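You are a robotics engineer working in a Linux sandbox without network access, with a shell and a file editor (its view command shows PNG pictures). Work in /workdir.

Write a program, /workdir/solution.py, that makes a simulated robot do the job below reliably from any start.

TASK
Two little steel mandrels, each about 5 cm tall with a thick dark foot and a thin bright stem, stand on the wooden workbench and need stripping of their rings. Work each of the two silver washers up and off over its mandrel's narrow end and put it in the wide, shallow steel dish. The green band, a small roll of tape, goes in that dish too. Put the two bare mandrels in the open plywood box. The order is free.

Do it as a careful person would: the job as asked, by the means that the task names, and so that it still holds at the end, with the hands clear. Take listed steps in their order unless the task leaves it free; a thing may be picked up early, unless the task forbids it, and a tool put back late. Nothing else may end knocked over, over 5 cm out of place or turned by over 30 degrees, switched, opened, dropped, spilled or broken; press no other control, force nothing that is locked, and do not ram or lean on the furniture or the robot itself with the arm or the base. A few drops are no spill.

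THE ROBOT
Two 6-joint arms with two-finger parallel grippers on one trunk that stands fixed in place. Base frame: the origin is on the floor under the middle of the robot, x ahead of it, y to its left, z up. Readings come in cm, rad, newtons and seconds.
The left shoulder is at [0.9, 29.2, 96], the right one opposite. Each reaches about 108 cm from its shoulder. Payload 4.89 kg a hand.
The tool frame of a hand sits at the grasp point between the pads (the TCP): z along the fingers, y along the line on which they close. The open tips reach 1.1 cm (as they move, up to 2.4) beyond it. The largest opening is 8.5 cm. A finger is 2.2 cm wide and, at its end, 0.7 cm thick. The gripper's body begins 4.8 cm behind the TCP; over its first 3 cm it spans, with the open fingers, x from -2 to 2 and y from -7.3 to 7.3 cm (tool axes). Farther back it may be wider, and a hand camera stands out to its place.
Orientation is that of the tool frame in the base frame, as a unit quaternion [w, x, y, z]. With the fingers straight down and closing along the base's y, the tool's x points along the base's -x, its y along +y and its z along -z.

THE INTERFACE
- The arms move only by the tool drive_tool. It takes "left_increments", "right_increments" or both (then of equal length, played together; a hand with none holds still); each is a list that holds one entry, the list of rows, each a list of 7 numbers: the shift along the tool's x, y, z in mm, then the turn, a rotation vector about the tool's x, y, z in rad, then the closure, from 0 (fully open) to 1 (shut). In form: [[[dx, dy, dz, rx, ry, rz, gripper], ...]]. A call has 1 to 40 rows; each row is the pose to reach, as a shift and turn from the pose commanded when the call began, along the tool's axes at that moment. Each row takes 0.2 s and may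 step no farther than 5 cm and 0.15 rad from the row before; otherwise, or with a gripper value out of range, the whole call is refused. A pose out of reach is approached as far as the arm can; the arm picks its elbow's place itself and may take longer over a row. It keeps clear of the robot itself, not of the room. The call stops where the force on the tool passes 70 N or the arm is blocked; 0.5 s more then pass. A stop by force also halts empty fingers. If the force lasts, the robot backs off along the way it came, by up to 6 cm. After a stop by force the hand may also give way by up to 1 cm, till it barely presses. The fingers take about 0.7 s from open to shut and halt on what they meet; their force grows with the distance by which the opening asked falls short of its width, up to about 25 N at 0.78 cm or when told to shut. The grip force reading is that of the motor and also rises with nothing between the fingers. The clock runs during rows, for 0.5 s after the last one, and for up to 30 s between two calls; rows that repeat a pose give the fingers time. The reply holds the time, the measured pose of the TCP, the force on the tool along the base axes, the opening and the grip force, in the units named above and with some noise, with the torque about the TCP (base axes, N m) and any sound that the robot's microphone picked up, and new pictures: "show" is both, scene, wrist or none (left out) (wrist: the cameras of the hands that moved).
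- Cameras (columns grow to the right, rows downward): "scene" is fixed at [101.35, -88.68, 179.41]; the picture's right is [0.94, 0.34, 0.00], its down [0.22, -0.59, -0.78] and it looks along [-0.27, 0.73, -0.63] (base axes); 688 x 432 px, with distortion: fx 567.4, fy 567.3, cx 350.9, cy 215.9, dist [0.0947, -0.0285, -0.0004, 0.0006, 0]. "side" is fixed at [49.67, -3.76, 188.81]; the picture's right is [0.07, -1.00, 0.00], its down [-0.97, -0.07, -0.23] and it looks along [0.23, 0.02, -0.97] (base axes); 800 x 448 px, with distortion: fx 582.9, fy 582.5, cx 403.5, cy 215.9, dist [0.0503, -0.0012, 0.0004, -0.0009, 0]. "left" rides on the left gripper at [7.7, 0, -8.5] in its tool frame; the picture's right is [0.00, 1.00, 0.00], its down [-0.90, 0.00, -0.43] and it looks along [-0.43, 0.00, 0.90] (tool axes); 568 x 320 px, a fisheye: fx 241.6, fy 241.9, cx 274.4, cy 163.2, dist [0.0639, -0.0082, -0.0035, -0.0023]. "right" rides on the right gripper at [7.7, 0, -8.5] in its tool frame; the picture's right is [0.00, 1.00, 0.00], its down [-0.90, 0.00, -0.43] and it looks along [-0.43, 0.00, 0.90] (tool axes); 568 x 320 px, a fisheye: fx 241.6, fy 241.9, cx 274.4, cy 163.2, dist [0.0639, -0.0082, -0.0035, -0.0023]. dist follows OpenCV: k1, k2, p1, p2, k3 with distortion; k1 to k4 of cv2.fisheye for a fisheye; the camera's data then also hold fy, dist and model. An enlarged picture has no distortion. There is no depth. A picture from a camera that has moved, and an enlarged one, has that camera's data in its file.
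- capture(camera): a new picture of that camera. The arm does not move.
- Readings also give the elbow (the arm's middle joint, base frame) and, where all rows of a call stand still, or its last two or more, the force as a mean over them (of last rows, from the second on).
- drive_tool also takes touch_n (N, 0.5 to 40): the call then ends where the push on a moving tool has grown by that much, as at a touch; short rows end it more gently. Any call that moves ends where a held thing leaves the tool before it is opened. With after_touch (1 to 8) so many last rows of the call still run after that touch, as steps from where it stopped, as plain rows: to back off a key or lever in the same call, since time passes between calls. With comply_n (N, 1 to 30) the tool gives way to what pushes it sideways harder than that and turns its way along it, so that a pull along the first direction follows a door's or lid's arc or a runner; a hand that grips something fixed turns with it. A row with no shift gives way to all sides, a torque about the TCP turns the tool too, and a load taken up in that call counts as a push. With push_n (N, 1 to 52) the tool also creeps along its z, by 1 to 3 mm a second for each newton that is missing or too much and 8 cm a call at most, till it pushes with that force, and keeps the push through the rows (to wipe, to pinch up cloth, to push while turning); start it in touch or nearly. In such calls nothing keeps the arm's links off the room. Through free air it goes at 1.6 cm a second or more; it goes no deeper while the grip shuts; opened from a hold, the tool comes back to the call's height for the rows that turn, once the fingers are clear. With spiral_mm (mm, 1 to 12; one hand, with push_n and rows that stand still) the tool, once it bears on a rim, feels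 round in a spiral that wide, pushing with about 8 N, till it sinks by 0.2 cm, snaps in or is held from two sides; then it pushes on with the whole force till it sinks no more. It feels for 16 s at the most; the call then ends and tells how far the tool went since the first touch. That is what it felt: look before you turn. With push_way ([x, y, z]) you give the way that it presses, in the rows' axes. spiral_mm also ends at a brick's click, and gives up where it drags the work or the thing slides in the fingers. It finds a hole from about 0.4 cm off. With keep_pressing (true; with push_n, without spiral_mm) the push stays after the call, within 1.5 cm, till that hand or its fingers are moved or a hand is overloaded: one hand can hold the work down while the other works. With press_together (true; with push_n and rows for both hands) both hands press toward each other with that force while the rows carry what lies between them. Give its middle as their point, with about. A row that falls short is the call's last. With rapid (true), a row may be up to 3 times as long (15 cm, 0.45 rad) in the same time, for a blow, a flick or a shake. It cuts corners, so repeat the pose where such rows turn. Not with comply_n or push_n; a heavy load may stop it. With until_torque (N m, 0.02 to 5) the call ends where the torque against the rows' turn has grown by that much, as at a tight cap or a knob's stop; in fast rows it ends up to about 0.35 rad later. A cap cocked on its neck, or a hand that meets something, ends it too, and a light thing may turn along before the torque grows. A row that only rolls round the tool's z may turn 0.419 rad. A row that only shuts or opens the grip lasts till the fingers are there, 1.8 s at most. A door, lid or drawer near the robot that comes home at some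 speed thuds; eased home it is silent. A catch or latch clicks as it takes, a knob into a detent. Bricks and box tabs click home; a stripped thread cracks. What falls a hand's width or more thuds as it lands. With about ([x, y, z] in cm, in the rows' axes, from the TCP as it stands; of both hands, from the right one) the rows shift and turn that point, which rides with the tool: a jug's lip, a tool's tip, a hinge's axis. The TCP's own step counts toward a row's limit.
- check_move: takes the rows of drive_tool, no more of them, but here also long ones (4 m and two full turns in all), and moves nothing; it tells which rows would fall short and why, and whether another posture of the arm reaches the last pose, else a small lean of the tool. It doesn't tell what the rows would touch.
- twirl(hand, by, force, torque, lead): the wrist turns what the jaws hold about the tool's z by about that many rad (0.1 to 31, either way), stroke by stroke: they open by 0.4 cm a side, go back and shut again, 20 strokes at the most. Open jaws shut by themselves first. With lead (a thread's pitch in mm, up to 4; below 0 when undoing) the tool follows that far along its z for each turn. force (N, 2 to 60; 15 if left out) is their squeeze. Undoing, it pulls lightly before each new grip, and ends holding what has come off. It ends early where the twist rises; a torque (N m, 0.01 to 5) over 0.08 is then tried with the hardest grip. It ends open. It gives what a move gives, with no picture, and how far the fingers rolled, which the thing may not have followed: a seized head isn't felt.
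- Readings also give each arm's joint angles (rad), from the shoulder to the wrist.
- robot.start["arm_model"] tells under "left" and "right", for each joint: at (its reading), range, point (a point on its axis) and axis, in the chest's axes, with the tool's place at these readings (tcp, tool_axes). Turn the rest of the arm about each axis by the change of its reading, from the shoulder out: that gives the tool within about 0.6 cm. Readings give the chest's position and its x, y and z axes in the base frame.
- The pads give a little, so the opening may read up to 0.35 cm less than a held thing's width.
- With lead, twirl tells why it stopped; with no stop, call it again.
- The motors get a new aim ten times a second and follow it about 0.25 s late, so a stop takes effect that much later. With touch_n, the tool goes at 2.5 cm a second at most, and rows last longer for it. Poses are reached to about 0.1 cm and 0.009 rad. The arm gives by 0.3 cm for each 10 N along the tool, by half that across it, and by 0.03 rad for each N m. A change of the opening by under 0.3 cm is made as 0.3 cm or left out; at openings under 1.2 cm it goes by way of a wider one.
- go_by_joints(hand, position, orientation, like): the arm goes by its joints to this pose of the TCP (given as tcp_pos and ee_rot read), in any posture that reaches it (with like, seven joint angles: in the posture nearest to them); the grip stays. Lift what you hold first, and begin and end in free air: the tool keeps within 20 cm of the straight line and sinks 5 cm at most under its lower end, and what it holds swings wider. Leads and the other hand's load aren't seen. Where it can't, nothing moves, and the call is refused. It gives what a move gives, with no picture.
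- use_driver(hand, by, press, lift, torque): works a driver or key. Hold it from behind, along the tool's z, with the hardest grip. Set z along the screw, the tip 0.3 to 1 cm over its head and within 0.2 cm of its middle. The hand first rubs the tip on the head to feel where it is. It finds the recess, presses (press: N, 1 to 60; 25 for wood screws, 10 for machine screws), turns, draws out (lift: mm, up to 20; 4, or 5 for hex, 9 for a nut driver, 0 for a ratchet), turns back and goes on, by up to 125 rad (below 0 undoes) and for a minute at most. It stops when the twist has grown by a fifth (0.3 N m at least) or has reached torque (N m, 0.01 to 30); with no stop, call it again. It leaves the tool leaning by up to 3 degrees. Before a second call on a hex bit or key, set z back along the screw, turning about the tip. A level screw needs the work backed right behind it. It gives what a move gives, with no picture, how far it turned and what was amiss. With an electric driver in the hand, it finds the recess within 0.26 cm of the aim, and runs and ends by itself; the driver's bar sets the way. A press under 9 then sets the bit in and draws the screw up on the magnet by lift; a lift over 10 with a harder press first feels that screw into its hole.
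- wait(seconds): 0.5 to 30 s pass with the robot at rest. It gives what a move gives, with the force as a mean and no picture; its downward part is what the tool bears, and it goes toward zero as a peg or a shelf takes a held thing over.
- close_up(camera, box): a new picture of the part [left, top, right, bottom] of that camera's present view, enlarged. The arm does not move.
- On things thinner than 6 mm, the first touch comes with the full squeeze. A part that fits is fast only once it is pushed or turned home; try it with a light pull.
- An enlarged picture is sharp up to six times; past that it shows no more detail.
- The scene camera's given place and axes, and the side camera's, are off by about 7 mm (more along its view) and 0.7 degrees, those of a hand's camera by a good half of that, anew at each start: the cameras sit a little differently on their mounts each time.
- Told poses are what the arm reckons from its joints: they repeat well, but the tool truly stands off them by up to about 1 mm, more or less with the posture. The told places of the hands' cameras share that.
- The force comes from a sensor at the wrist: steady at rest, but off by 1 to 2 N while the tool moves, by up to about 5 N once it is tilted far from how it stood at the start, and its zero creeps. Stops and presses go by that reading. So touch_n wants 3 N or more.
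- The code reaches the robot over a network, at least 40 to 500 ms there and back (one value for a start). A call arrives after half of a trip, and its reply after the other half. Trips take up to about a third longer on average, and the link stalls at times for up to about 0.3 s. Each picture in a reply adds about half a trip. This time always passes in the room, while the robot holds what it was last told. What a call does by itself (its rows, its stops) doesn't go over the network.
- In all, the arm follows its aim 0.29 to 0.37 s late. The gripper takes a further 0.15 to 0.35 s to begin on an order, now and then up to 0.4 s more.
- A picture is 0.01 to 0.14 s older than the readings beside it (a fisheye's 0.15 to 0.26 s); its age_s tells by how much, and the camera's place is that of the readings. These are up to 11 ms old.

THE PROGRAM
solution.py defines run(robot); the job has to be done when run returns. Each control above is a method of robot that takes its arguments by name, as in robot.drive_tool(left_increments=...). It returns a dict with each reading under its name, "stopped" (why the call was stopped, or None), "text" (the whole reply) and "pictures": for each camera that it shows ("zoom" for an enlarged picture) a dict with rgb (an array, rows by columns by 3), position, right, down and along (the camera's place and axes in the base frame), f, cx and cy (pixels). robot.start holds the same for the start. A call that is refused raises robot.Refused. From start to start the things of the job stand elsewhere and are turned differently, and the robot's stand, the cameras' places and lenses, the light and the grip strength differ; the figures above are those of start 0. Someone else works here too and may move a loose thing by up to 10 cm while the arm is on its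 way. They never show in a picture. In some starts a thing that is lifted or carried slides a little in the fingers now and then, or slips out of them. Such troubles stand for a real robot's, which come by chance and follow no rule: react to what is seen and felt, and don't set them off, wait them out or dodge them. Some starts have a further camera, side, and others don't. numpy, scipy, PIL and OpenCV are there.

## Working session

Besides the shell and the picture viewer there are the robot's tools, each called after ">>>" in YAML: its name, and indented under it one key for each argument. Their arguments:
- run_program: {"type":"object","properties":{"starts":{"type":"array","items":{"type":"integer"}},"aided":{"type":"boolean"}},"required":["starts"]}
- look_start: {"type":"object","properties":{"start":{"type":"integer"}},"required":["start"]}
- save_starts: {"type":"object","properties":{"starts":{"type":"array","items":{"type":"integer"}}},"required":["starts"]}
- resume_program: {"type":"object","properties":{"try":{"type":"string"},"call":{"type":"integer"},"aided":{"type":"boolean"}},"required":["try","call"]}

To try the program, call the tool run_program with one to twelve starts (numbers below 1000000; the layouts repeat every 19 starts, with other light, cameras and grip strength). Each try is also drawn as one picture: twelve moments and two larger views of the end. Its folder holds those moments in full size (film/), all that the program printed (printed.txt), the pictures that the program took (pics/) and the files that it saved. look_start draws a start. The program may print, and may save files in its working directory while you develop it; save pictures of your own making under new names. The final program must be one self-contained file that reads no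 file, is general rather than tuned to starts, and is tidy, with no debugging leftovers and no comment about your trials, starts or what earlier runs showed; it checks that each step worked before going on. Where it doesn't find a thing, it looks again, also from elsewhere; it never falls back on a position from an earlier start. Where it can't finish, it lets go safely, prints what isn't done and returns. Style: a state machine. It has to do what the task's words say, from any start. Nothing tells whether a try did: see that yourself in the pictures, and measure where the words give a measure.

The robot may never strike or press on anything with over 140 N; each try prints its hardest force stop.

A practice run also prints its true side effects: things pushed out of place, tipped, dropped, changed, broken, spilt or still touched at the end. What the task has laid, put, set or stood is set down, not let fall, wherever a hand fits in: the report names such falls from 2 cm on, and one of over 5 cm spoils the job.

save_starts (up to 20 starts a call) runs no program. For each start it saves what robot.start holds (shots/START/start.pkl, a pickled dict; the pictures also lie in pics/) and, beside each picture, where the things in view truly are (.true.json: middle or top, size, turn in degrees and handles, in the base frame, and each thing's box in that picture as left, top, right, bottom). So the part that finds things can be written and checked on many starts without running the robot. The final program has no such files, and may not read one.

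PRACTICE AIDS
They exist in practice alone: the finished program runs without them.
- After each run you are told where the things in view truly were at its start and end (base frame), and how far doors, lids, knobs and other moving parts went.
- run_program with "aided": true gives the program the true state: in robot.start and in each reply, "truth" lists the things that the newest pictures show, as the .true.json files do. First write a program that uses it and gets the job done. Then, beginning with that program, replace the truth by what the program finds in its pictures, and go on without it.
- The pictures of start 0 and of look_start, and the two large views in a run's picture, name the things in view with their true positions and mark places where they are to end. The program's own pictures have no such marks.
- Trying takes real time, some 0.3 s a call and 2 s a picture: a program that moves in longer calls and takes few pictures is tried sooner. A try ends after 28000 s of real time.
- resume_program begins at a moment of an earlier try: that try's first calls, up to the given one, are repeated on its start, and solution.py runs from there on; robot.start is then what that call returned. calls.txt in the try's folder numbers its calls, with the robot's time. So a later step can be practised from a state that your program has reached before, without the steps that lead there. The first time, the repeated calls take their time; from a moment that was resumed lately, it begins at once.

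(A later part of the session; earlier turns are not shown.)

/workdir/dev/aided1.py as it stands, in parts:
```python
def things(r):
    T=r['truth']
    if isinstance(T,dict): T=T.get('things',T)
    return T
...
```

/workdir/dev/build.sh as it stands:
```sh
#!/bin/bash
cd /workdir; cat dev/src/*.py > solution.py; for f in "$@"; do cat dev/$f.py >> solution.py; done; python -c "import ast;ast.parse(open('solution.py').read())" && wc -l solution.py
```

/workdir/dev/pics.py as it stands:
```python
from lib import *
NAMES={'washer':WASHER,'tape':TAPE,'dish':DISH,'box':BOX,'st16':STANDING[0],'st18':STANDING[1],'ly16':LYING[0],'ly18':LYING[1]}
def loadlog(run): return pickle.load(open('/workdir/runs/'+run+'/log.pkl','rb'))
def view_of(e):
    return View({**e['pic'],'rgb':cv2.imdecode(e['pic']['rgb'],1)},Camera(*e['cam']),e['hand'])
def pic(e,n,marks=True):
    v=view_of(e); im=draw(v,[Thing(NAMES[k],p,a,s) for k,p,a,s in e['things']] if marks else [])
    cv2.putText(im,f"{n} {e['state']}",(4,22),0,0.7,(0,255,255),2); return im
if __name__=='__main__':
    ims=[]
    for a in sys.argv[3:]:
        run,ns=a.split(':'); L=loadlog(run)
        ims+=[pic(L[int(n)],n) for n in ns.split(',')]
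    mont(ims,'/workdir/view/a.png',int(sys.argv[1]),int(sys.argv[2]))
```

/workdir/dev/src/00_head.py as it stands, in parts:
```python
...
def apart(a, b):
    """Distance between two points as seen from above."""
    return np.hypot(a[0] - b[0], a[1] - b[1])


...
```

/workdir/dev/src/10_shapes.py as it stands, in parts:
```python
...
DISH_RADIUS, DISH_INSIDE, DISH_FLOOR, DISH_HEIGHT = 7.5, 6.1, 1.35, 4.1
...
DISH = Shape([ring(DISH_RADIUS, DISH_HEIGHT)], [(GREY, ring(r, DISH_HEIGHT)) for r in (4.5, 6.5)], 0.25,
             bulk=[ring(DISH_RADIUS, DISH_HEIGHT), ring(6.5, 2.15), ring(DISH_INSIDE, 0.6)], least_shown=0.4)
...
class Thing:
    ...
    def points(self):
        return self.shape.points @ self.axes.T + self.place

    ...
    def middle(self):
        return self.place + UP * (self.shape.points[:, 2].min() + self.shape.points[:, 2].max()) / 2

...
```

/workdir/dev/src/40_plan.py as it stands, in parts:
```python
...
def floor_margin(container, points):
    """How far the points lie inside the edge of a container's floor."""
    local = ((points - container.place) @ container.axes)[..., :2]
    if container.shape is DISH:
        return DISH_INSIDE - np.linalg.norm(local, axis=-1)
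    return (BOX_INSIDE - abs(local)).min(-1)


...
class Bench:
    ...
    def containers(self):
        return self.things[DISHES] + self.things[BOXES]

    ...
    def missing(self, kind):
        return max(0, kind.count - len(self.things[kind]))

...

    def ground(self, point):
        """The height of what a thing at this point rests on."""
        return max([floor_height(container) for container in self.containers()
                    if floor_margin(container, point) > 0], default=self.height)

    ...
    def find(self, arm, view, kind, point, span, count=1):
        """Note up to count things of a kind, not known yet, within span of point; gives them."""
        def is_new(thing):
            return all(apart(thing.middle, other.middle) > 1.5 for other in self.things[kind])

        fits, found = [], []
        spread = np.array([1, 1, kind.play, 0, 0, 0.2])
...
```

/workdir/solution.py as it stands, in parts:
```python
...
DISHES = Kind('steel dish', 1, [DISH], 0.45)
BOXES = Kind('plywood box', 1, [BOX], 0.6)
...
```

```bash
cd /workdir; cat dev/src/50_job.py; cat dev/debug_tail.py dev/sc_drop.py dev/brief.sh dev/t11.py
```

```text
# ---------------------------------------------------------------- the job

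LOOKOUTS = ((75, -10), (92, -6), (78, 22), (100, 24), (75, -30))
ROUNDS, TRIES_PER_PART, MOST_STEPS = 3, 4, 400
RETREAT = 13


class State(Enum):
    CALIBRATE = auto()
    CHOOSE = auto()
    SEARCH = auto()
    APPROACH = auto()
    GRASP = auto()
    LIFT = auto()
    CARRY = auto()
    SET_ASIDE = auto()
    LOWER = auto()
    RELEASE = auto()
    CHECK = auto()
    RECOVER = auto()
    INSPECT = auto()
    FINISH = auto()


class Job:
    """The state machine: each state is the method of that name, and gives the next state.

    The parts are taken in rounds, so that one which is hemmed in or unseen gets another turn once
    the others are out of its way.
    """

    def __init__(self, robot):
        self.arms = [Arm(robot, 'right'), Arm(robot, 'left')]
        self.arm = self.bench = None
        self.high = min(arm.tcp[2] for arm in self.arms)
        self.kind = self.hold = self.landing = self.last_seen = None
        self.failures, self.shunned = [], []
        self.round, self.tries = 0, {}
        self.begin_round()

    def run(self):
        state, setbacks_in_a_row = State.CALIBRATE, 0
        for _ in range(MOST_STEPS):
            if state is State.FINISH:
                break
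            try:
                state, setbacks_in_a_row = getattr(self, state.name.lower())(), 0
            except (Setback, self.arms[0].robot.Refused) as setback:
                print(f'{state.name.lower()}: {setback}')
                setbacks_in_a_row += 1
                state = State.RECOVER if self.bench and setbacks_in_a_row < 4 else State.FINISH
        self.finish()

    def begin_round(self):
        self.round += 1
        self.tries = {kind: 1 + TRIES_PER_PART * kind.count for kind in PARTS}

    def left_to_do(self):
        """How many parts of each kind are not known to be in their container."""
        counts = {kind: kind.count - (len(self.bench.stowed(kind)) if self.bench else 0) for kind in PARTS}
        return {kind: count for kind, count in counts.items() if count > 0}

    def take_turn(self, arm):
        """Let one arm work, with the other out of its way."""
        if self.arm not in (None, arm):
            self.park(self.arm)
        self.arm = arm

    def park(self, arm):
        arm.move([52, 40 * arm.sign, self.high], (0, 0))

    def view_from_above(self, point, height, arms=None):
        """Look down on a point of the bench; None where no arm can."""
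        nearest_first = sorted(self.arms, key=lambda arm: apart(arm.shoulder, point) - 10 * (arm is self.arm))
        viewpoint = plan_viewpoint(arms or nearest_first, np.r_[point[:2], self.bench.height], height)
        if viewpoint is None:
            return None
        self.take_turn(viewpoint[0])
        self.arm.move(*viewpoint[1:])
        return self.arm.look()

    def find(self, view, kind, point, span, count=1):
        return self.bench.find(self.arm, view, kind, point, span, count)

    def follow(self, kind, view):
        """Find a container again and move what is in it along. Tells how far it went, inf if unseen."""
        known = self.bench.things[kind]
        old = known.pop()
        if not (view and self.find(view, kind, old.middle, 14)):
            known.append(old)
            return np.inf
        stayed = scan(view, [old], 0.8)[0]
        if stayed.score > known[0].score - 0.1 and apart(known[0].place, old.place) > 1:
            known[0] = stayed
        shift = apart(known[0].place, old.place)
        for thing in self.bench.others(known[0]):
            if shift > 1 and floor_margin(old, thing.place) > 0:
                thing.place = thing.place + (known[0].place - old.place) * [1, 1, 0]
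        return shift

    def plan_hold(self, thing):
        """Plan a hold with room round it; in the last round, also one that may brush something."""
        least_gap = 0 if self.round < ROUNDS else -np.inf
        self.hold = plan_hold(self.bench, self.arms, self.kind, thing, self.failures, least_gap)
        return self.hold

    def hover(self):
        self.arm.opening = self.hold.opening
        self.arm.move(self.hold.backed_off(self.bench.height + HOVER), self.hold.attitude)

    def carry_to(self, landing):
        """Take the load to above a landing, just over all that stands along the way."""
        arm, (_, _, tcp, attitude) = self.arm, landing
        way = np.linspace(arm.tcp, tcp, 20)[:, :2]
        tops = [thing.points[:, 2].max() for thing in self.bench.others(None)
                if cdist(way, thing.points[:, :2]).min() < 7]
        clear = max([self.bench.height + DISH_HEIGHT, *tops]) + CLEARANCE
        loads = [np.vstack(self.hold.load(axes)) for axes in (arm.axes, hand_axes(*attitude))]
        height = clear - np.vstack(loads)[:, 2].min()
        if arm.tcp[2] < height - 0.2:
            arm.move([*arm.tcp[:2], height], step=0.8)
        arm.move([*tcp[:2], height], attitude, 2.0)
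        self.landing = landing

    def retreat(self):
        self.arm.move([*self.arm.tcp[:2], max(self.arm.tcp[2], self.bench.height + RETREAT)], step=0.8)

    def calibrate(self):
        """Learn how each camera truly sits, and the bench's height and colour."""
        views = {}
        for arm in reversed(self.arms):
            self.take_turn(arm)
            arm.set_fingers(3.8)
            for x in (66, 72, 60):
                arm.move([x, 14 * arm.sign, self.high], (0, 0))
                pads = Thing(finger_pads(arm.width), arm.tcp, arm.axes)
                camera = measure_camera(arm.look_closely(arm.look(), pads.points, 1.3), pads)
                if camera:
                    arm.camera = camera
                    break
            views[arm] = arm.look()
        middle = np.array([72.0, 0.0, 0.0])
        middle[2] = bench_height(views.values(), middle)
        for arm, view in views.items():
            arm.camera.wood = bench_tones(view, middle)
        self.bench, self.high = Bench(middle[2]), middle[2] + 30
        return State.CHOOSE

    def choose(self):
        """Take the next part: washers first, then the tape, then the mandrels that they leave bare."""
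        def rank(thing):
            failed = sum(apart(hold.thing.place, thing.place) < 1.5 for hold in self.failures)
            return failed, apart(thing.place, bench.things[kind.container][0].place)

        bench = self.bench
        for kind in self.left_to_do():
            if self.tries[kind] > 0:
                self.kind = kind
                self.tries[kind] -= 1
                if bench.things[kind.container] and any(map(self.plan_hold, sorted(bench.loose(kind), key=rank))):
                    return State.APPROACH
                if bench.missing(kind) or bench.missing(kind.container):
                    return State.SEARCH
                self.tries[kind] = 0
        return State.INSPECT

    def search(self):
        """Look for what is missing: where it was last seen, then from one lookout after another."""
        bench, wanted = self.bench, (self.kind.container, self.kind)
        sights = [(point, 38, 28) for point in LOOKOUTS]
        if self.last_seen is not None:
            sights.insert(0, (self.last_seen, 28, 15))
        self.last_seen = None
        for point, height, span in sights:
            view = self.view_from_above(point, height)
            for kind in (DISHES, BOXES, *PARTS[:max(2, 1 + PARTS.index(self.kind))]):
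                if view and bench.missing(kind):
                    self.find(view, kind, np.r_[point[:2], bench.height + 2], span, bench.missing(kind))
            if not any(map(bench.missing, wanted)):
                return State.CHOOSE
        self.tries[self.kind] = min(self.tries[self.kind], len(bench.loose(self.kind)))
        return State.CHOOSE

    def approach(self):
        """Hover over the part and look again, till it is where the hand is aimed."""
        bench, aimed = self.bench, self.hold.thing
        self.take_turn(self.hold.arm)
        self.hover()
        bench.forget(aimed)
        found = self.find(self.arm.look(), self.kind, aimed.middle, 3)
        if not found:
            raise Setback(f'the {self.kind.name} is not where it was seen')
        if (apart(found[0].middle, aimed.middle) < 1.5 and found[0] in bench.loose(self.kind)
                and self.plan_hold(found[0]) and self.hold.arm is self.arm):
            return State.GRASP
        return State.CHOOSE

    def grasp(self):
        """Come round the part along the fingers' line, feeling for anything in the way, and close."""
        arm, hold, grip, back = self.arm, self.hold, self.hold.grip, -self.hold.axes[:, 2]
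        self.hover()
        self.bench.forget(hold.thing)
        if (arm.move(hold.tcp + 0.8 * back, hold.attitude, 0.5, touch_n=5)
                or arm.move(hold.tcp, hold.attitude, 0.15, touch_n=4)):
            arm.move(arm.tcp + (tip_reach(grip.width) - tip_reach(hold.opening)) * back)
        if arm.tcp[2] - hold.tcp[2] < grip.point[2] - grip.low + 0.35:
            arm.set_fingers(grip.width - 1)
            if abs(arm.width - grip.width) < 0.6:
                arm.held_width = arm.width
                return State.LIFT
            arm.set_fingers(hold.opening)
        self.hover()
        raise Setback(f'the fingers did not get hold of the {self.kind.name}')

    def lift(self):
        """Take the part slowly away; a ring goes straight up, centred over the mandrel in it."""
        arm, bench, thing = self.arm, self.bench, self.hold.thing
        if self.kind is WASHERS and thing.place[2] > bench.ground(thing.place) + 1.5 and not bench.threaded(thing):
            bench.things[MANDRELS].append(Thing(STANDING[1], np.r_[thing.place[:2], bench.height]))
        threaded = bench.threaded(thing)
        if self.kind is TAPES and threaded:
            arm.move(arm.tcp + 0.4 * UP, step=0.2)
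            arm.move(arm.tcp + (threaded[0].place - thing.place) * [1, 1, 0], step=0.2)
        way = UP if threaded or thing.shape in STANDING else -arm.axes[:, 2]
        if arm.move(arm.tcp + 3 * way, step=0.4, touch_n=12):
            arm.set_fingers(self.hold.opening)
            raise Setback(f'the {self.kind.name} is caught')
        self.shunned = []
        return State.CARRY

    def carry(self):
        """Bring the part over its container, and see that the container is still there."""
        bench, container, shift = self.bench, self.kind.container, np.inf
        for _ in range(3):
            landing = plan_stowing(bench, self.kind, self.hold, self.shunned)
            if landing is None:
                break
            self.carry_to(landing)
            if shift < 1 or self.follow(container, self.arm.look()) < 1:
                self.carry_to(plan_stowing(bench, self.kind, self.hold, self.shunned) or landing)
                return State.LOWER
            shift = self.follow(container, self.view_from_above(bench.things[container][0].place, 32, [self.arm]))
            if shift == np.inf:
                bench.things[container].clear()
                break
        return State.SET_ASIDE

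    def set_aside(self):
        """Choose a bare spot on the bench for a part that this hand can't stow."""
        between_arms = np.array([72.0, 0.0, self.bench.height])
        self.retreat()
        view = self.view_from_above(between_arms, 30, [self.arm])
        spots = [spot for spot in self.bench.bare_spots(view, between_arms)
                 if all(apart(spot, other) > 2 for other in self.shunned)]
        landing = plan_set_down(self.bench, self.hold, np.array(spots), between_arms)
        if landing is None:
            return State.FINISH
        self.carry_to(landing)
        return State.LOWER

    def lower(self):
        """Lower the part till it is felt to rest, at about the height at which it should."""
        _, spot, tcp, attitude = self.landing
        self.shunned.append(spot)
        if (self.arm.move(tcp + 1.6 * UP, attitude, 0.5, touch_n=5)
                or not self.arm.move(tcp - 2 * UP, attitude, 0.2, touch_n=4)):
            raise Setback('it did not come to rest where it should')
        return State.RELEASE

    def release(self):
        arm = self.arm
        arm.set_fingers(self.hold.opening)
        arm.move(self.hold.raised(arm.tcp, arm.axes, self.bench.height + self.hold.grip.highest), step=0.8)
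        return State.CHECK

    def check(self):
        """See the part lie where it was put; if it doesn't, search for it."""
        spot = self.landing[1]
        if self.find(self.arm.look(), self.kind, spot + UP, 4):
            return State.CHOOSE
        self.last_seen = spot
        return State.SEARCH

    def recover(self):
        """After a setback, go up. Carry on with what is still held; look afresh for what is not."""
        self.retreat()
        if self.arm.held_width:
            can_stow = len(self.shunned) < 3 and self.bench.things[self.kind.container]
            return State.CARRY if can_stow else State.SET_ASIDE
        if self.hold:
            self.failures.append(self.hold)
            self.last_seen, self.hold = self.arm.tcp, None
            return State.SEARCH
        return State.CHOOSE

    def inspect(self):
        """Count once more what lies in each container, and begin another round if something doesn't."""
        bench = self.bench
        for container in (BOXES, DISHES):
            view = bench.things[container] and self.view_from_above(bench.things[container][0].place, 26)
            if view and self.follow(container, view) < np.inf:
                for kind in PARTS:
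                    if kind.container is container:
                        bench.things[kind] = bench.loose(kind) + list(filter(bench.covered, bench.stowed(kind)))
                        self.find(view, kind, bench.things[container][0].middle, 9, bench.missing(kind))
        if not self.left_to_do() or self.round == ROUNDS:
            return State.FINISH
        self.begin_round()
        return State.CHOOSE

    def finish(self):
        """Let go of anything still held, take the hand away, and say what isn't done."""
        arm = self.arm
        try:
            if arm.held_width:
                arm.move([*arm.tcp[:2], self.bench.height], step=0.3, touch_n=4)
                arm.set_fingers(self.hold.opening)
            if self.bench:
                self.retreat()
            self.park(arm)
        except (Setback, arm.robot.Refused) as setback:
            print(f'finish: {setback}')
        for kind, count in self.left_to_do().items():
            print(f'Not done: {count} {kind.name} not seen in the {kind.container.name}.')
        if not self.left_to_do():
            print('Done: the washers and the tape are in the dish, and the mandrels in the box.')


def run(robot):
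    Job(robot).run()


# ======== development only
import sys as _sys, pickle as _pickle, time as _time, traceback as _tb
np.set_printoptions(precision=2, suppress=True, linewidth=200)
_LOG = []; _EV = []
_NAMES = {WASHER: 'washer', TAPE: 'tape', DISH: 'dish', BOX: 'box', STANDING[0]: 'st16', STANDING[1]: 'st18', LYING[0]: 'ly16', LYING[1]: 'ly18'}
def _d(t): return (_NAMES.get(t.shape, '?'), t.place.round(2).tolist(), round(float(np.arctan2(t.axes[1, 0], t.axes[0, 0])), 2), round(float(t.score), 2))
_TRUTH = {}
def _label(t):
    key = {'wa': 'washer', 'ta': 'tape', 'di': 'parts dish', 'bo': 'box', 'st': 'dowel', 'ly': 'dowel'}[_NAMES[t.shape][:2]]
    c = [(apart(x['centre'], t.middle), np.array(x['centre']), x) for x in _TRUTH.get('now', []) if key in x['name'] and 'centre' in x]
    if not _TRUTH: return ''
    if not c or min(x[0] for x in c) > 1.5: return 'FALSE'
    d, p, x = min(c, key=lambda x: x[0]); return 'TRUE %s %s tilt %s' % (x['name'][:2], (t.middle - p).round(2), x.get('tilt'))
def _instrument(job):
    robot = job.arms[0].robot; cap = robot.capture
    class R:
        def __getattr__(self, k): return getattr(robot, k)
        def capture(self, **k):
            r = cap(**k)
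            if 'truth' in r: _TRUTH['now'] = r['truth']
            return r
    for a in job.arms: a.robot = R()
    drive = Arm.drive
    def drive2(self, rows, **o):
        try: return drive(self, rows, **o)
        finally: print('    drive', self.side, len(rows), o or '', self.tcp, np.round(self.attitude, 2), 'w %.2f/%.2f' % (self.opening, self.width), self.readings[self.side + '_wrist_force'], (self.readings['stopped'] or '')[:90], 't', self.readings['t'], flush=True)
    Arm.drive = drive2
    init = View.__init__
    def init2(self, picture, camera, hand=None):
        init(self, picture, camera, hand); self.n = len(_LOG)
        _LOG.append(dict(pic={**picture, 'rgb': cv2.imencode('.png', picture['rgb'])[1]}, cam=(camera.shift, camera.twist, camera.wood), hand=hand, state=job._state, things=[], truth=_TRUTH.get('now')))
    View.__init__ = init2
    g = globals(); snap0 = g['snap']
    def snap2(view, thing, pivot, spread):
        fit = snap0(view, thing, pivot, spread)
        if thing.shape in _NAMES:
            t = scan(view, [fit], 0)[0]; print('      pic', view.n, 'guess %.2f' % thing.score, _d(t), _label(t)); _LOG[view.n]['things'].append((_NAMES[t.shape], t.place, t.axes, t.score))
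        return fit
    g['snap'] = snap2
    find = Bench.find
    def find2(self, arm, view, kind, point, span, count=1):
        t0 = _time.process_time(); r = find(self, arm, view, kind, point, span, count)
        _LOG[view.n].setdefault('finds', []).append((kind.name, point, span, count, self.height, [_d(t) for t in r]))
        print('   find', kind.name, 'pic', view.n, point, span, count, '->', len(r), 'cpu %.1f' % (_time.process_time() - t0))
        if len(r) < count and job._state != 'search': _EV.append('miss %s %s' % (job._state, kind.name))
        return r
    Bench.find = find2
    for st in State:
        def wrap(name):
            f = getattr(job, name)
            def w():
                job._state = name; print(name.upper(), job.kind.name if job.kind else '', flush=True); t0 = _time.process_time()
                if name in ('search', 'set_aside'): _EV.append(name)
                try: return f()
                except Setback as e: _EV.append('%s/%s: %s' % (name, job.kind and job.kind.name, str(e)[:40])); raise
                finally:
                    if name == 'calibrate' and job.bench: print('  bench', job.bench.height, [(a.camera.shift, a.camera.wood) for a in job.arms])
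                    if name == 'approach' and job.hold: print('  hold', job.hold.arm.side, job.hold.tcp, np.round(job.hold.attitude, 2), job.hold.grip.width)
                    if name in ('carry', 'set_aside') and job.landing: print('  landing', round(job.landing[0], 2), job.landing[1], job.landing[2], np.round(job.landing[3], 2))
                    print('  cpu %.1f' % (_time.process_time() - t0))
            setattr(job, name, w)
        wrap(st.name.lower())
def _scenario(job): pass
def run(robot):
    so = _sys.stdout; _sys.stdout = open('dbg.txt', 'w'); job = Job(robot); job._state = ''
    _instrument(job); _scenario(job)
    try: job.run()
    except Exception: _tb.print_exc(file=so); _tb.print_exc(file=_sys.stdout)
    _sys.stdout.close(); _sys.stdout = so; _pickle.dump(_LOG, open('log.pkl', 'wb'))
    print(_EV, open('dbg.txt').read().split('FINISH')[-1].split('\n')[-3][:60])


def _scenario(job):
    rng = np.random.default_rng(int(job.arms[0].tcp[0] * 100 + job.arms[1].tcp[1] * 1000) % 100000)
    carry_to, left = job.carry_to, {WASHERS: 1, TAPES: 1, MANDRELS: 2}
    def carry2(landing):
        if left[job.kind] and rng.random() < 0.7:
            left[job.kind] -= 1; f = rng.uniform(0, 1); arm = job.arm
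            _, spot, tcp, att = landing
            here = arm.tcp; mid = here + f * (tcp - here)
            a = np.array(arm.attitude); a2 = a + f * (np.array(att) - a)
            if job.kind is MANDRELS: a2[1] += rng.choice([-0.15, 0.2, 0.3])
            carry_to((0, spot, mid, tuple(a2)))
            arm.set_fingers(arm.width + 1.4); _EV.append('DROP %s %.2f' % (job.kind.name, f))
            raise Setback('dropped')
        carry_to(landing)
    job.carry_to = carry2
#!/bin/bash
# brief.sh run from to : log without drives and without weak false fits
grep -v '^  cpu\|^CHOOSE' /workdir/runs/$1/dbg.txt | awk -v D="$4" '{ if ($1=="drive" && D=="") next; if ($1=="pic" && /FALSE/) { s=$0; sub(/\) FALSE.*/,"",s); n=split(s,a,", "); if (a[n]+0<0.35) next } print }' | cut -c1-150 | sed -n "$2,$3p"
from pics import *
# re-run every logged find offline, using the logged zooms where one fits
import glob
def label(t,truth):
    key={WASHER:'washer',TAPE:'tape',DISH:'parts dish',BOX:'box'}.get(t.shape,'dowel')
    c=[(apart(x['centre'],t.middle),x) for x in truth or [] if key in x['name'] and 'centre' in x]
    if not c or min(d for d,_ in c)>1.5: return None
    return min(c,key=lambda x:x[0])[1]
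KN={k.name:k for k in (DISHES,BOXES,*PARTS)}; SN={v:k for k,v in NAMES.items()}
out=[]
for run in sorted(glob.glob('/workdir/runs/'+sys.argv[1]))[int(sys.argv[2])::2]:
    L=loadlog(run.split('/')[-1]); z=None; dish=box=None; seen=set()
    for n,e in enumerate(L):
        for f in e.get('finds',[]): z=f[4]
        for k,p,a,s in e['things']:
            if k=='dish' and s>.6: dish=Thing(DISH,np.r_[p[:2],z],a)
            if k=='box' and s>.75: box=Thing(BOX,np.r_[p[:2],z],a)
            if k not in sys.argv[3].split(','): continue
            v=view_of(e); key=(k,tuple(p[:2].round()),tuple(v.eye.round()))
            if key in seen: continue
            seen.add(key)
            b=Bench(z); b.things[DISHES]=[dish]*bool(dish); b.things[BOXES]=[box]*bool(box)
            kind=next(K for K in KN.values() if NAMES[k] in K.shapes); m=Thing(NAMES[k],p,a)
            g=scan(v,b.guesses(kind,v.eye,m.middle),15*m.shape.grain)[0]
            fit=scan(v,[snap(v,g,g.middle,np.array([1,1,kind.play,0,0,.2]))],0)[0]; x=label(fit,e['truth'])
            print(run[-11:],n,e['state'],SN[fit.shape],'old %.2f guess %.2f new %.2f'%(s,g.score,fit.score),fit.middle.round(1),('TRUE',x['name'][:2],x['tilt'],(fit.middle-x['centre']).round(2)) if x else 'FALSE')
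```

```bash
cd /workdir; python - <<'E'
p='dev/src/40_plan.py'; s=open(p).read()
s=s.replace('''    def ground(self, point):
''','''    def behind_container(self, thing, eye):
        """Whether a thing would lie beside a container, with the container between it and the eye."""
        for container in self.containers():
            rim, flare = container.points[:, 2].max(), DISH_RADIUS - DISH_INSIDE if container.shape is DISH else 0
            at_rim = eye + (thing.middle - eye) * (rim - eye[2]) / (thing.middle[2] - eye[2])
            if thing.middle[2] < rim and floor_margin(container, thing.middle) < 0 < floor_margin(container, at_rim) + flare:
                return True
        return False

    def ground(self, point):
''')
s=s.replace('''        def is_new(thing):
            return all(apart(thing.middle, other.middle) > 1.5 for other in self.things[kind])
''','''        def is_new(thing):
            return (all(apart(thing.middle, other.middle) > 1.5 for other in self.things[kind])
                    and not (kind.container and self.behind_container(thing, view.eye)))
''')
open(p,'w').write(s)
E
dev/build.sh debug_tail
```

```text
1241 solution.py
```

>>> run_program:
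  starts: [4,16,7,8,11,20]
  aided: true

```text
start 4: the program ran to its end; ended at 354 s after 160 calls; force stops 0; side effects: none; picture: runs/010_start4/film.png
truly, at the start (base frame, cm): washer middle [77.0, 2.0, 90.9], turned 180.0 degrees; steel parts dish middle [90.2, 2.5, 90.1], turned 7.0 degrees; washer middle [77.0, -14.0, 90.5], turned 180.0 degrees; insulating tape middle [76.2, 1.5, 88.9], turned 180.0 degrees; 18 mm dowel bit middle [76.9, 1.9, 90.5], turned 180.0 degrees; plywood box middle [109.3, 35.1, 91.1], turned -148.0 degrees; 16 mm dowel bit middle [77.0, -14.0, 90.2], turned 180.0 degrees
truly, at the end (base frame, cm): washer middle [86.4, 1.4, 89.5], turned -146.0 degrees; steel parts dish middle [90.2, 2.5, 90.1], turned 7.0 degrees; washer middle [87.8, 5.6, 89.5], turned 160.0 degrees; insulating tape middle [92.1, 1.8, 90.3], turned -177.0 degrees; 18 mm dowel bit middle [104.9, 35.1, 91.0], turned -156.0 degrees; plywood box middle [109.3, 35.1, 91.1], turned -148.0 degrees; 16 mm dowel bit middle [101.8, 34.9, 90.7], turned -114.0 degrees; vice jaw middle [63.5, 57.0, 95.0], slid to -0.0 (shut 0.0, open 8.0); vice screw bar middle [56.0, 57.0, 92.6], turned to -0.0 degrees (shut 0.0, open 200.0); oil brush middle [70.0, -38.0, 88.8], turned -84.0 degrees
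truly, parts that move: vice jaw slides from 0 (shut) to 80 (open) mm: -0 at the start, -0 to -0 on the way, -0 at the end; vice screw bar turns from 0 (shut) to 200 (open) degrees: -0 at the start, -0 to -0 on the way, -0 at the end
['search', 'search'] Done: the washers and the tape are in the dish, and the mand

start 16: the program ran to its end; ended at 294 s after 131 calls; force stops 0; side effects: none; picture: runs/010_start16/film.png
truly, at the start (base frame, cm): washer middle [72.0, -3.0, 90.9], turned 180.0 degrees; steel parts dish middle [87.0, -8.0, 90.1], turned 180.0 degrees; washer middle [72.0, -19.0, 90.5], turned 180.0 degrees; insulating tape middle [71.2, -3.5, 88.9], turned 180.0 degrees; 18 mm dowel bit middle [71.9, -3.0, 90.5], turned 180.0 degrees; plywood box middle [74.8, 11.7, 91.1], turned -5.0 degrees; 16 mm dowel bit middle [72.0, -19.0, 90.2], turned -180.0 degrees
truly, at the end (base frame, cm): washer middle [84.4, -11.1, 89.5], turned -177.0 degrees; steel parts dish middle [87.0, -8.0, 90.1], turned 180.0 degrees; washer middle [83.1, -6.6, 89.5], turned 148.0 degrees; insulating tape middle [88.5, -7.7, 90.3], turned 130.0 degrees; 18 mm dowel bit middle [74.3, 14.5, 91.0], turned 179.0 degrees; plywood box middle [74.8, 11.7, 91.1], turned -5.0 degrees; 16 mm dowel bit middle [72.6, 9.6, 90.7], turned -161.0 degrees; vice jaw middle [58.5, 52.0, 95.0], slid to -0.0 (shut 0.0, open 8.0); vice screw bar middle [51.0, 52.0, 92.6], turned to -0.0 degrees (shut 0.0, open 200.0); oil brush middle [65.0, -43.0, 88.8], turned -84.0 degrees; oil dish middle [84.0, -43.0, 90.3], turned 180.0 degrees
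truly, parts that move: vice jaw slides from 0 (shut) to 80 (open) mm: -0 at the start, -0 to -0 on the way, -0 at the end; vice screw bar turns from 0 (shut) to 200 (open) degrees: -0 at the start, -0 to -0 on the way, -0 at the end
['search'] Done: the washers and the tape are in the dish, and the mand

start 7: the program ran to its end; ended at 294 s after 145 calls; force stops 0; side effects: none; picture: runs/010_start7/film.png
truly, at the start (base frame, cm): washer middle [72.0, -3.0, 90.9], turned 180.0 degrees; steel parts dish middle [83.7, -4.2, 90.1], turned 2.0 degrees; washer middle [72.0, -19.0, 90.5], turned 180.0 degrees; insulating tape middle [71.2, -3.5, 88.9], turned 180.0 degrees; 18 mm dowel bit middle [71.9, -3.1, 90.5], turned 180.0 degrees; plywood box middle [101.1, 25.1, 91.1], turned -135.0 degrees; 16 mm dowel bit middle [72.0, -19.0, 90.2], turned 180.0 degrees
truly, at the end (base frame, cm): washer middle [81.2, -7.4, 89.5], turned -150.0 degrees; steel parts dish middle [83.7, -4.2, 90.1], turned 2.0 degrees; washer middle [79.7, -3.0, 89.5], turned 149.0 degrees; insulating tape middle [85.6, -3.7, 90.3], turned 178.0 degrees; 18 mm dowel bit middle [99.5, 27.5, 91.0], turned -156.0 degrees; plywood box middle [101.1, 25.1, 91.1], turned -135.0 degrees; 16 mm dowel bit middle [99.5, 22.6, 90.7], turned -149.0 degrees; vice jaw middle [58.5, 52.0, 95.0], slid to -0.0 (shut 0.0, open 8.0); vice screw bar middle [51.0, 52.0, 92.6], turned to -0.0 degrees (shut 0.0, open 200.0); oil brush middle [65.0, -43.0, 88.8], turned -84.0 degrees; oil dish middle [84.0, -43.0, 90.3], turned 180.0 degrees
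truly, parts that move: vice jaw slides from 0 (shut) to 80 (open) mm: -0 at the start, -0 to -0 on the way, -0 at the end; vice screw bar turns from 0 (shut) to 200 (open) degrees: -0 at the start, -0 to -0 on the way, -0 at the end
['search', 'search'] Done: the washers and the tape are in the dish, and the mand

start 8: the program ran to its end; ended at 348 s after 145 calls; force stops 0; side effects: none; picture: runs/010_start8/film.png
truly, at the start (base frame, cm): washer middle [72.0, -8.0, 90.9], turned 180.0 degrees; steel parts dish middle [87.6, -11.5, 90.1], turned -175.0 degrees; washer middle [72.0, -24.0, 90.5], turned 180.0 degrees; insulating tape middle [71.2, -8.5, 88.9], turned 180.0 degrees; 18 mm dowel bit middle [71.9, -8.1, 90.5], turned 180.0 degrees; plywood box middle [101.8, 16.1, 91.1], turned 120.0 degrees; 16 mm dowel bit middle [72.0, -24.0, 90.2], turned 180.0 degrees
truly, at the end (base frame, cm): washer middle [85.1, -14.4, 89.5], turned -153.0 degrees; steel parts dish middle [87.6, -11.5, 90.1], turned -175.0 degrees; washer middle [83.9, -10.0, 89.5], turned 151.0 degrees; insulating tape middle [89.6, -11.1, 90.3], turned 176.0 degrees; 18 mm dowel bit middle [100.4, 18.7, 91.0], turned -158.0 degrees; plywood box middle [101.8, 16.1, 91.1], turned 120.0 degrees; 16 mm dowel bit middle [99.9, 13.8, 90.7], turned -150.0 degrees; vice jaw middle [58.5, 47.0, 95.0], slid to -0.0 (shut 0.0, open 8.0); vice screw bar middle [51.0, 47.0, 92.6], turned to -0.0 degrees (shut 0.0, open 200.0); oil brush middle [65.0, -48.0, 88.8], turned -84.0 degrees; oil dish middle [84.0, -48.0, 90.3], turned 180.0 degrees
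truly, parts that move: vice jaw slides from 0 (shut) to 80 (open) mm: -0 at the start, -0 to -0 on the way, -0 at the end; vice screw bar turns from 0 (shut) to 200 (open) degrees: -0 at the start, -0 to -0 on the way, -0 at the end
['search', 'search'] Done: the washers and the tape are in the dish, and the mand

start 11: the program ran to its end; ended at 345 s after 170 calls; force stops 0; side effects: none; picture: runs/010_start11/film.png
truly, at the start (base frame, cm): washer middle [77.0, -3.0, 90.9], turned 180.0 degrees; steel parts dish middle [90.0, -7.1, 90.1], turned -13.0 degrees; washer middle [77.0, -19.0, 90.5], turned 180.0 degrees; insulating tape middle [76.2, -3.5, 88.9], turned 180.0 degrees; 18 mm dowel bit middle [76.9, -3.1, 90.5], turned 180.0 degrees; plywood box middle [84.4, 20.6, 91.1], turned 34.0 degrees; 16 mm dowel bit middle [77.0, -19.0, 90.2], turned 180.0 degrees; oil brush middle [70.0, -43.0, 88.8], turned -84.0 degrees
truly, at the end (base frame, cm): washer middle [87.4, -10.2, 89.5], turned -147.0 degrees; steel parts dish middle [90.0, -7.1, 90.1], turned -13.0 degrees; washer middle [86.3, -5.7, 89.5], turned 153.0 degrees; insulating tape middle [91.8, -6.7, 90.3], turned 176.0 degrees; 18 mm dowel bit middle [82.8, 18.4, 91.0], turned -128.0 degrees; plywood box middle [84.4, 20.6, 91.1], turned 34.0 degrees; 16 mm dowel bit middle [81.6, 11.2, 90.7], turned -174.0 degrees; vice screw bar middle [56.0, 52.0, 92.6], turned to -0.0 degrees (shut 0.0, open 200.0); vice jaw middle [63.5, 52.0, 95.0], slid to -0.0 (shut 0.0, open 8.0); oil brush middle [70.0, -43.0, 88.8], turned -84.0 degrees
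truly, parts that move: vice jaw slides from 0 (shut) to 80 (open) mm: -0 at the start, -0 to -0 on the way, -0 at the end; vice screw bar turns from 0 (shut) to 200 (open) degrees: -0 at the start, -0 to -0 on the way, -0 at the end
['search', 'carry/mandrel: the thing slipped out of the fingers', 'search', 'carry/mandrel: the thing slipped out of the fingers', 'search', 'miss inspect mandrel', 'search'] Done: the washers and the tape are in the dish, and the mand

start 20: the program ran to its end; ended at 282 s after 131 calls; force stops 0; side effects: none; picture: runs/010_start20/film.png
truly, at the start (base frame, cm): washer middle [72.0, -8.0, 90.9], turned 180.0 degrees; steel parts dish middle [87.0, -13.0, 90.1], turned 180.0 degrees; washer middle [72.0, -24.0, 90.5], turned 180.0 degrees; insulating tape middle [71.2, -8.5, 88.9], turned 180.0 degrees; 18 mm dowel bit middle [71.9, -8.0, 90.5], turned 180.0 degrees; plywood box middle [83.8, 15.4, 91.1], turned -165.0 degrees; 16 mm dowel bit middle [72.0, -24.0, 90.2], turned -180.0 degrees; vice jaw middle [58.5, 47.0, 95.0], slid to -0.0 (shut 0.0, open 8.0); vice screw bar middle [51.0, 47.0, 92.6], turned to -0.0 degrees (shut 0.0, open 200.0); oil brush middle [65.0, -48.0, 88.8], turned -84.0 degrees
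truly, at the end (base frame, cm): washer middle [84.3, -15.9, 89.5], turned -154.0 degrees; steel parts dish middle [87.0, -13.0, 90.1], turned 180.0 degrees; washer middle [83.5, -11.4, 89.5], turned 153.0 degrees; insulating tape middle [88.9, -12.6, 90.3], turned 176.0 degrees; 18 mm dowel bit middle [83.1, 18.3, 91.0], turned -160.0 degrees; plywood box middle [83.8, 15.4, 91.1], turned -165.0 degrees; 16 mm dowel bit middle [81.7, 13.2, 90.7], turned -147.0 degrees; vice jaw middle [58.5, 47.0, 95.0], slid to -0.0 (shut 0.0, open 8.0); vice screw bar middle [51.0, 47.0, 92.6], turned to -0.0 degrees (shut 0.0, open 200.0); oil brush middle [65.0, -48.0, 88.8], turned -84.0 degrees; oil dish middle [84.0, -48.0, 90.3], turned 180.0 degrees
truly, parts that move: vice jaw slides from 0 (shut) to 80 (open) mm: -0 at the start, -0 to -0 on the way, -0 at the end; vice screw bar turns from 0 (shut) to 200 (open) degrees: -0 at the start, -0 to -0 on the way, -0 at the end
['search'] Done: the washers and the tape are in the dish, and the mand
```

```bash
cd /workdir; dev/brief.sh 010_start11 75 200
```

```text
GRASP mandrel
LIFT mandrel
CARRY mandrel
  landing 0.18 [91.74 -6.72 89.37] [91.47 -6.79 92.3 ] [0.25 0.35]
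carry: the thing slipped out of the fingers
RECOVER mandrel
SEARCH mandrel
      pic 36 guess 0.79 ('st16', [81.42, 11.28, 88.52], 0.0, 0.81) TRUE 16 [-0.18  0.08  0.09] tilt 0
   find mandrel pic 35 [81.9  16.38 90.02] 15 1 -> 1 cpu 3.5
APPROACH mandrel
      pic 38 guess 0.63 ('st18', [76.83, -3.04, 88.02], -0.01, 0.63) TRUE 18 [-0.07  0.06  0.07] tilt 0
   find mandrel pic 37 [76.81 -3.16 90.57] 3 1 -> 1 cpu 0.6
  hold left [76.83 -3.04 93.52] [-1.16  0.  ] 0.88
GRASP mandrel
LIFT mandrel
CARRY mandrel
      pic 39 guess 0.88 ('box', [84.39, 20.77, 88.02], 0.6, 0.89) TRUE pl [-0.01  0.17  0.07] tilt 0
   find plywood box pic 39 [84.29 20.65 91.17] 14 1 -> 1 cpu 2.1
  landing 0.0 [82.63 18.44 88.52] [82.63 18.44 93.87] [-0.14  0.  ]
LOWER mandrel
RELEASE mandrel
CHECK mandrel
      pic 41 guess 0.72 ('st18', [82.65, 18.44, 88.52], 0.05, 0.7) TRUE 18 [-0.15  0.04  0.07] tilt 0
   find mandrel pic 40 [82.63 18.44 89.52] 4 1 -> 1 cpu 0.9
INSPECT mandrel
      pic 42 guess 0.91 ('box', [84.11, 20.58, 88.02], 0.6, 0.84) TRUE pl [-0.29 -0.02  0.07] tilt 0
   find plywood box pic 42 [84.39 20.77 91.17] 14 1 -> 1 cpu 1.6
      pic 43 guess 0.66 ('st18', [82.59, 18.43, 88.52], 0.04, 0.65) TRUE 18 [-0.21  0.03  0.07] tilt 0
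   find mandrel pic 42 [84.11 20.58 91.17] 9 2 -> 1 cpu 1.5
      pic 45 guess 0.76 ('dish', [89.72, -7.03, 88.02], -0.14, 0.76) TRUE st [-0.28  0.07  0.27] tilt 0
   find steel dish pic 44 [90.19 -7.12 90.37] 14 1 -> 1 cpu 0.2
      pic 46 guess 0.66 ('washer', [86.0, -5.62, 89.29], 0.08, 0.66) TRUE wa [-0.3   0.08  0.05] tilt 0
      pic 47 guess 0.68 ('washer', [87.18, -10.08, 89.32], -0.03, 0.69) TRUE wa [-0.22  0.12  0.08] tilt 0
   find washer pic 44 [89.72 -7.03 90.37] 9 2 -> 2 cpu 0.4
      pic 48 guess 0.93 ('tape', [91.57, -6.55, 89.37], -0.46, 0.92) TRUE in [-0.23  0.15  0.01] tilt 0
   find roll of tape pic 44 [89.72 -7.03 90.37] 9 1 -> 1 cpu 0.5
SEARCH mandrel
      pic 52 guess 0.28 ('ly18', [60.52, -1.79, 88.02], 3.08, 0.38) FALSE
   find mandrel pic 49 [ 75.   -10.    90.02] 28 1 -> 0 cpu 6.6
   find mandrel pic 54 [92.   -6.   90.02] 28 1 -> 0 cpu 5.8
      pic 60 guess 0.81 ('st16', [81.32, 11.28, 88.52], 0.13, 0.8) TRUE 16 [-0.28  0.08  0.09] tilt 0
   find mandrel pic 59 [78.   22.   90.02] 28 1 -> 1 cpu 6.1
INSPECT mandrel
      pic 61 guess 0.91 ('box', [84.09, 20.59, 88.02], 0.6, 0.84) TRUE pl [-0.31 -0.01  0.07] tilt 0
   find plywood box pic 61 [84.11 20.58 91.17] 14 1 -> 1 cpu 1.5
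      pic 62 guess 0.65 ('st18', [82.57, 18.42, 88.52], 0.04, 0.65) TRUE 18 [-0.23  0.02  0.07] tilt 0
      pic 63 guess 0.78 ('st16', [81.4, 11.22, 88.52], -0.05, 0.83) TRUE 16 [-0.2   0.02  0.09] tilt 0
   find mandrel pic 61 [84.09 20.59 91.17] 9 2 -> 2 cpu 1.7
      pic 65 guess 0.72 ('dish', [89.73, -7.05, 88.02], -0.13, 0.72) TRUE st [-0.27  0.05  0.27] tilt 0
   find steel dish pic 64 [89.72 -7.03 90.37] 14 1 -> 1 cpu 0.2
      pic 66 guess 0.66 ('washer', [86.03, -5.64, 89.27], 0.11, 0.65) TRUE wa [-0.27  0.06  0.03] tilt 0
      pic 67 guess 0.67 ('washer', [87.21, -10.11, 89.28], -0.04, 0.68) TRUE wa [-0.19  0.09  0.04] tilt 0
   find washer pic 64 [89.73 -7.05 90.37] 9 2 -> 2 cpu 0.3
      pic 68 guess 0.93 ('tape', [91.58, -6.57, 89.37], 0.43, 0.93) TRUE in [-0.22  0.13  0.01] tilt 0
   find roll of tape pic 64 [89.73 -7.05 90.37] 9 1 -> 1 cpu 0.4
FINISH mandrel
Done: the washers and the tape are in the dish, and the mandrels in the box.
```

View /workdir/runs/010_start11/film.png

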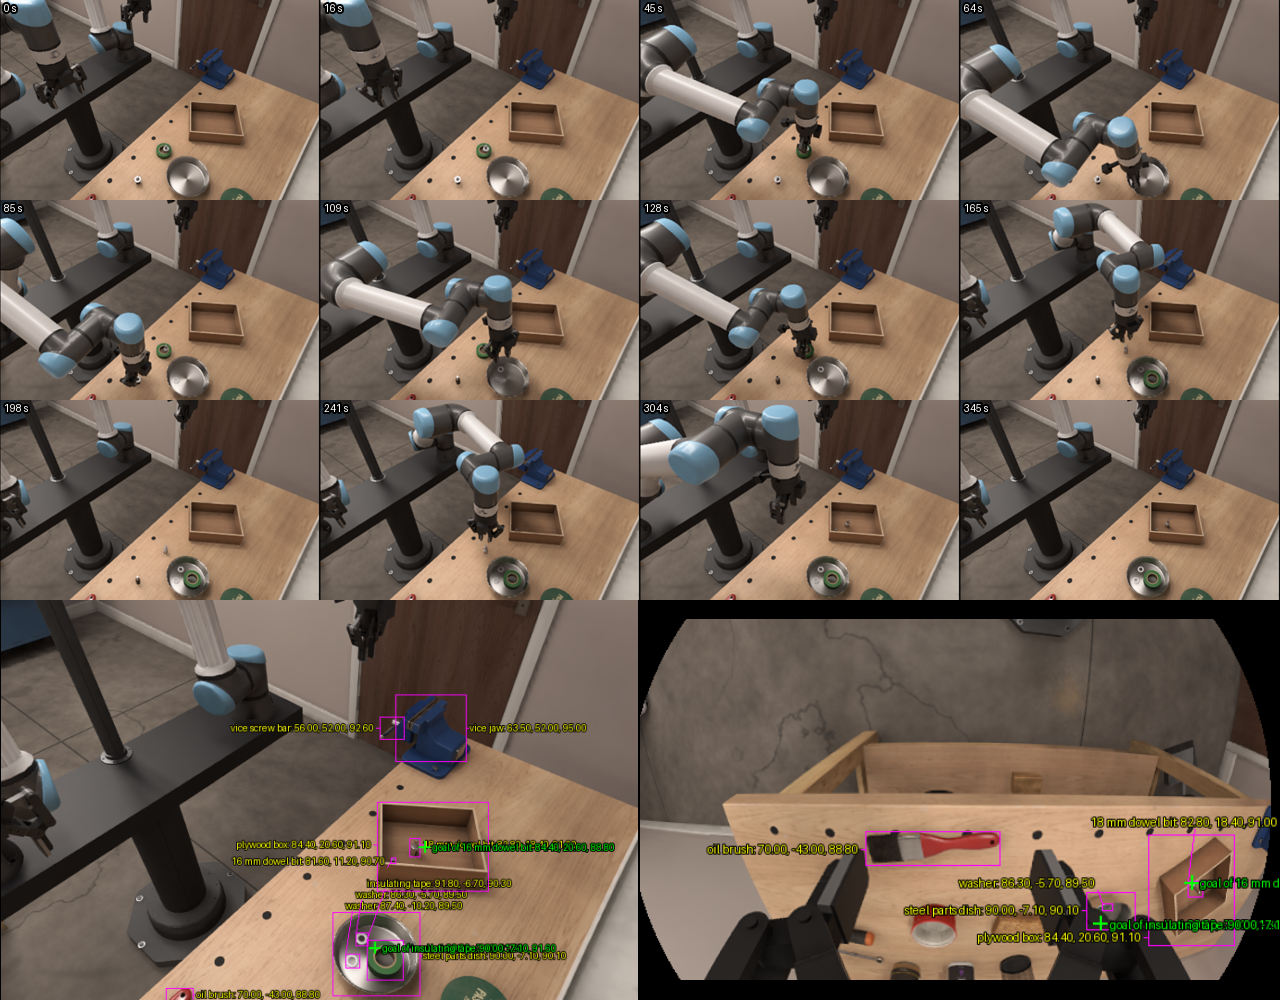

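```bash
cd /workdir; python - <<'E'
p='dev/src/50_job.py'; s=open(p).read()
s=s.replace('''        for container in (BOXES, DISHES):
            view = bench.things[container] and''','''        for container, span in ((BOXES, 12), (DISHES, 7)):
            view = bench.things[container] and''')
s=s.replace("bench.things[container][0].middle, 9, bench.missing(kind))","bench.things[container][0].middle, span, bench.missing(kind))")
open(p,'w').write(s)
E
dev/build.sh debug_tail sc_drop
```

```text
1258 solution.py
```

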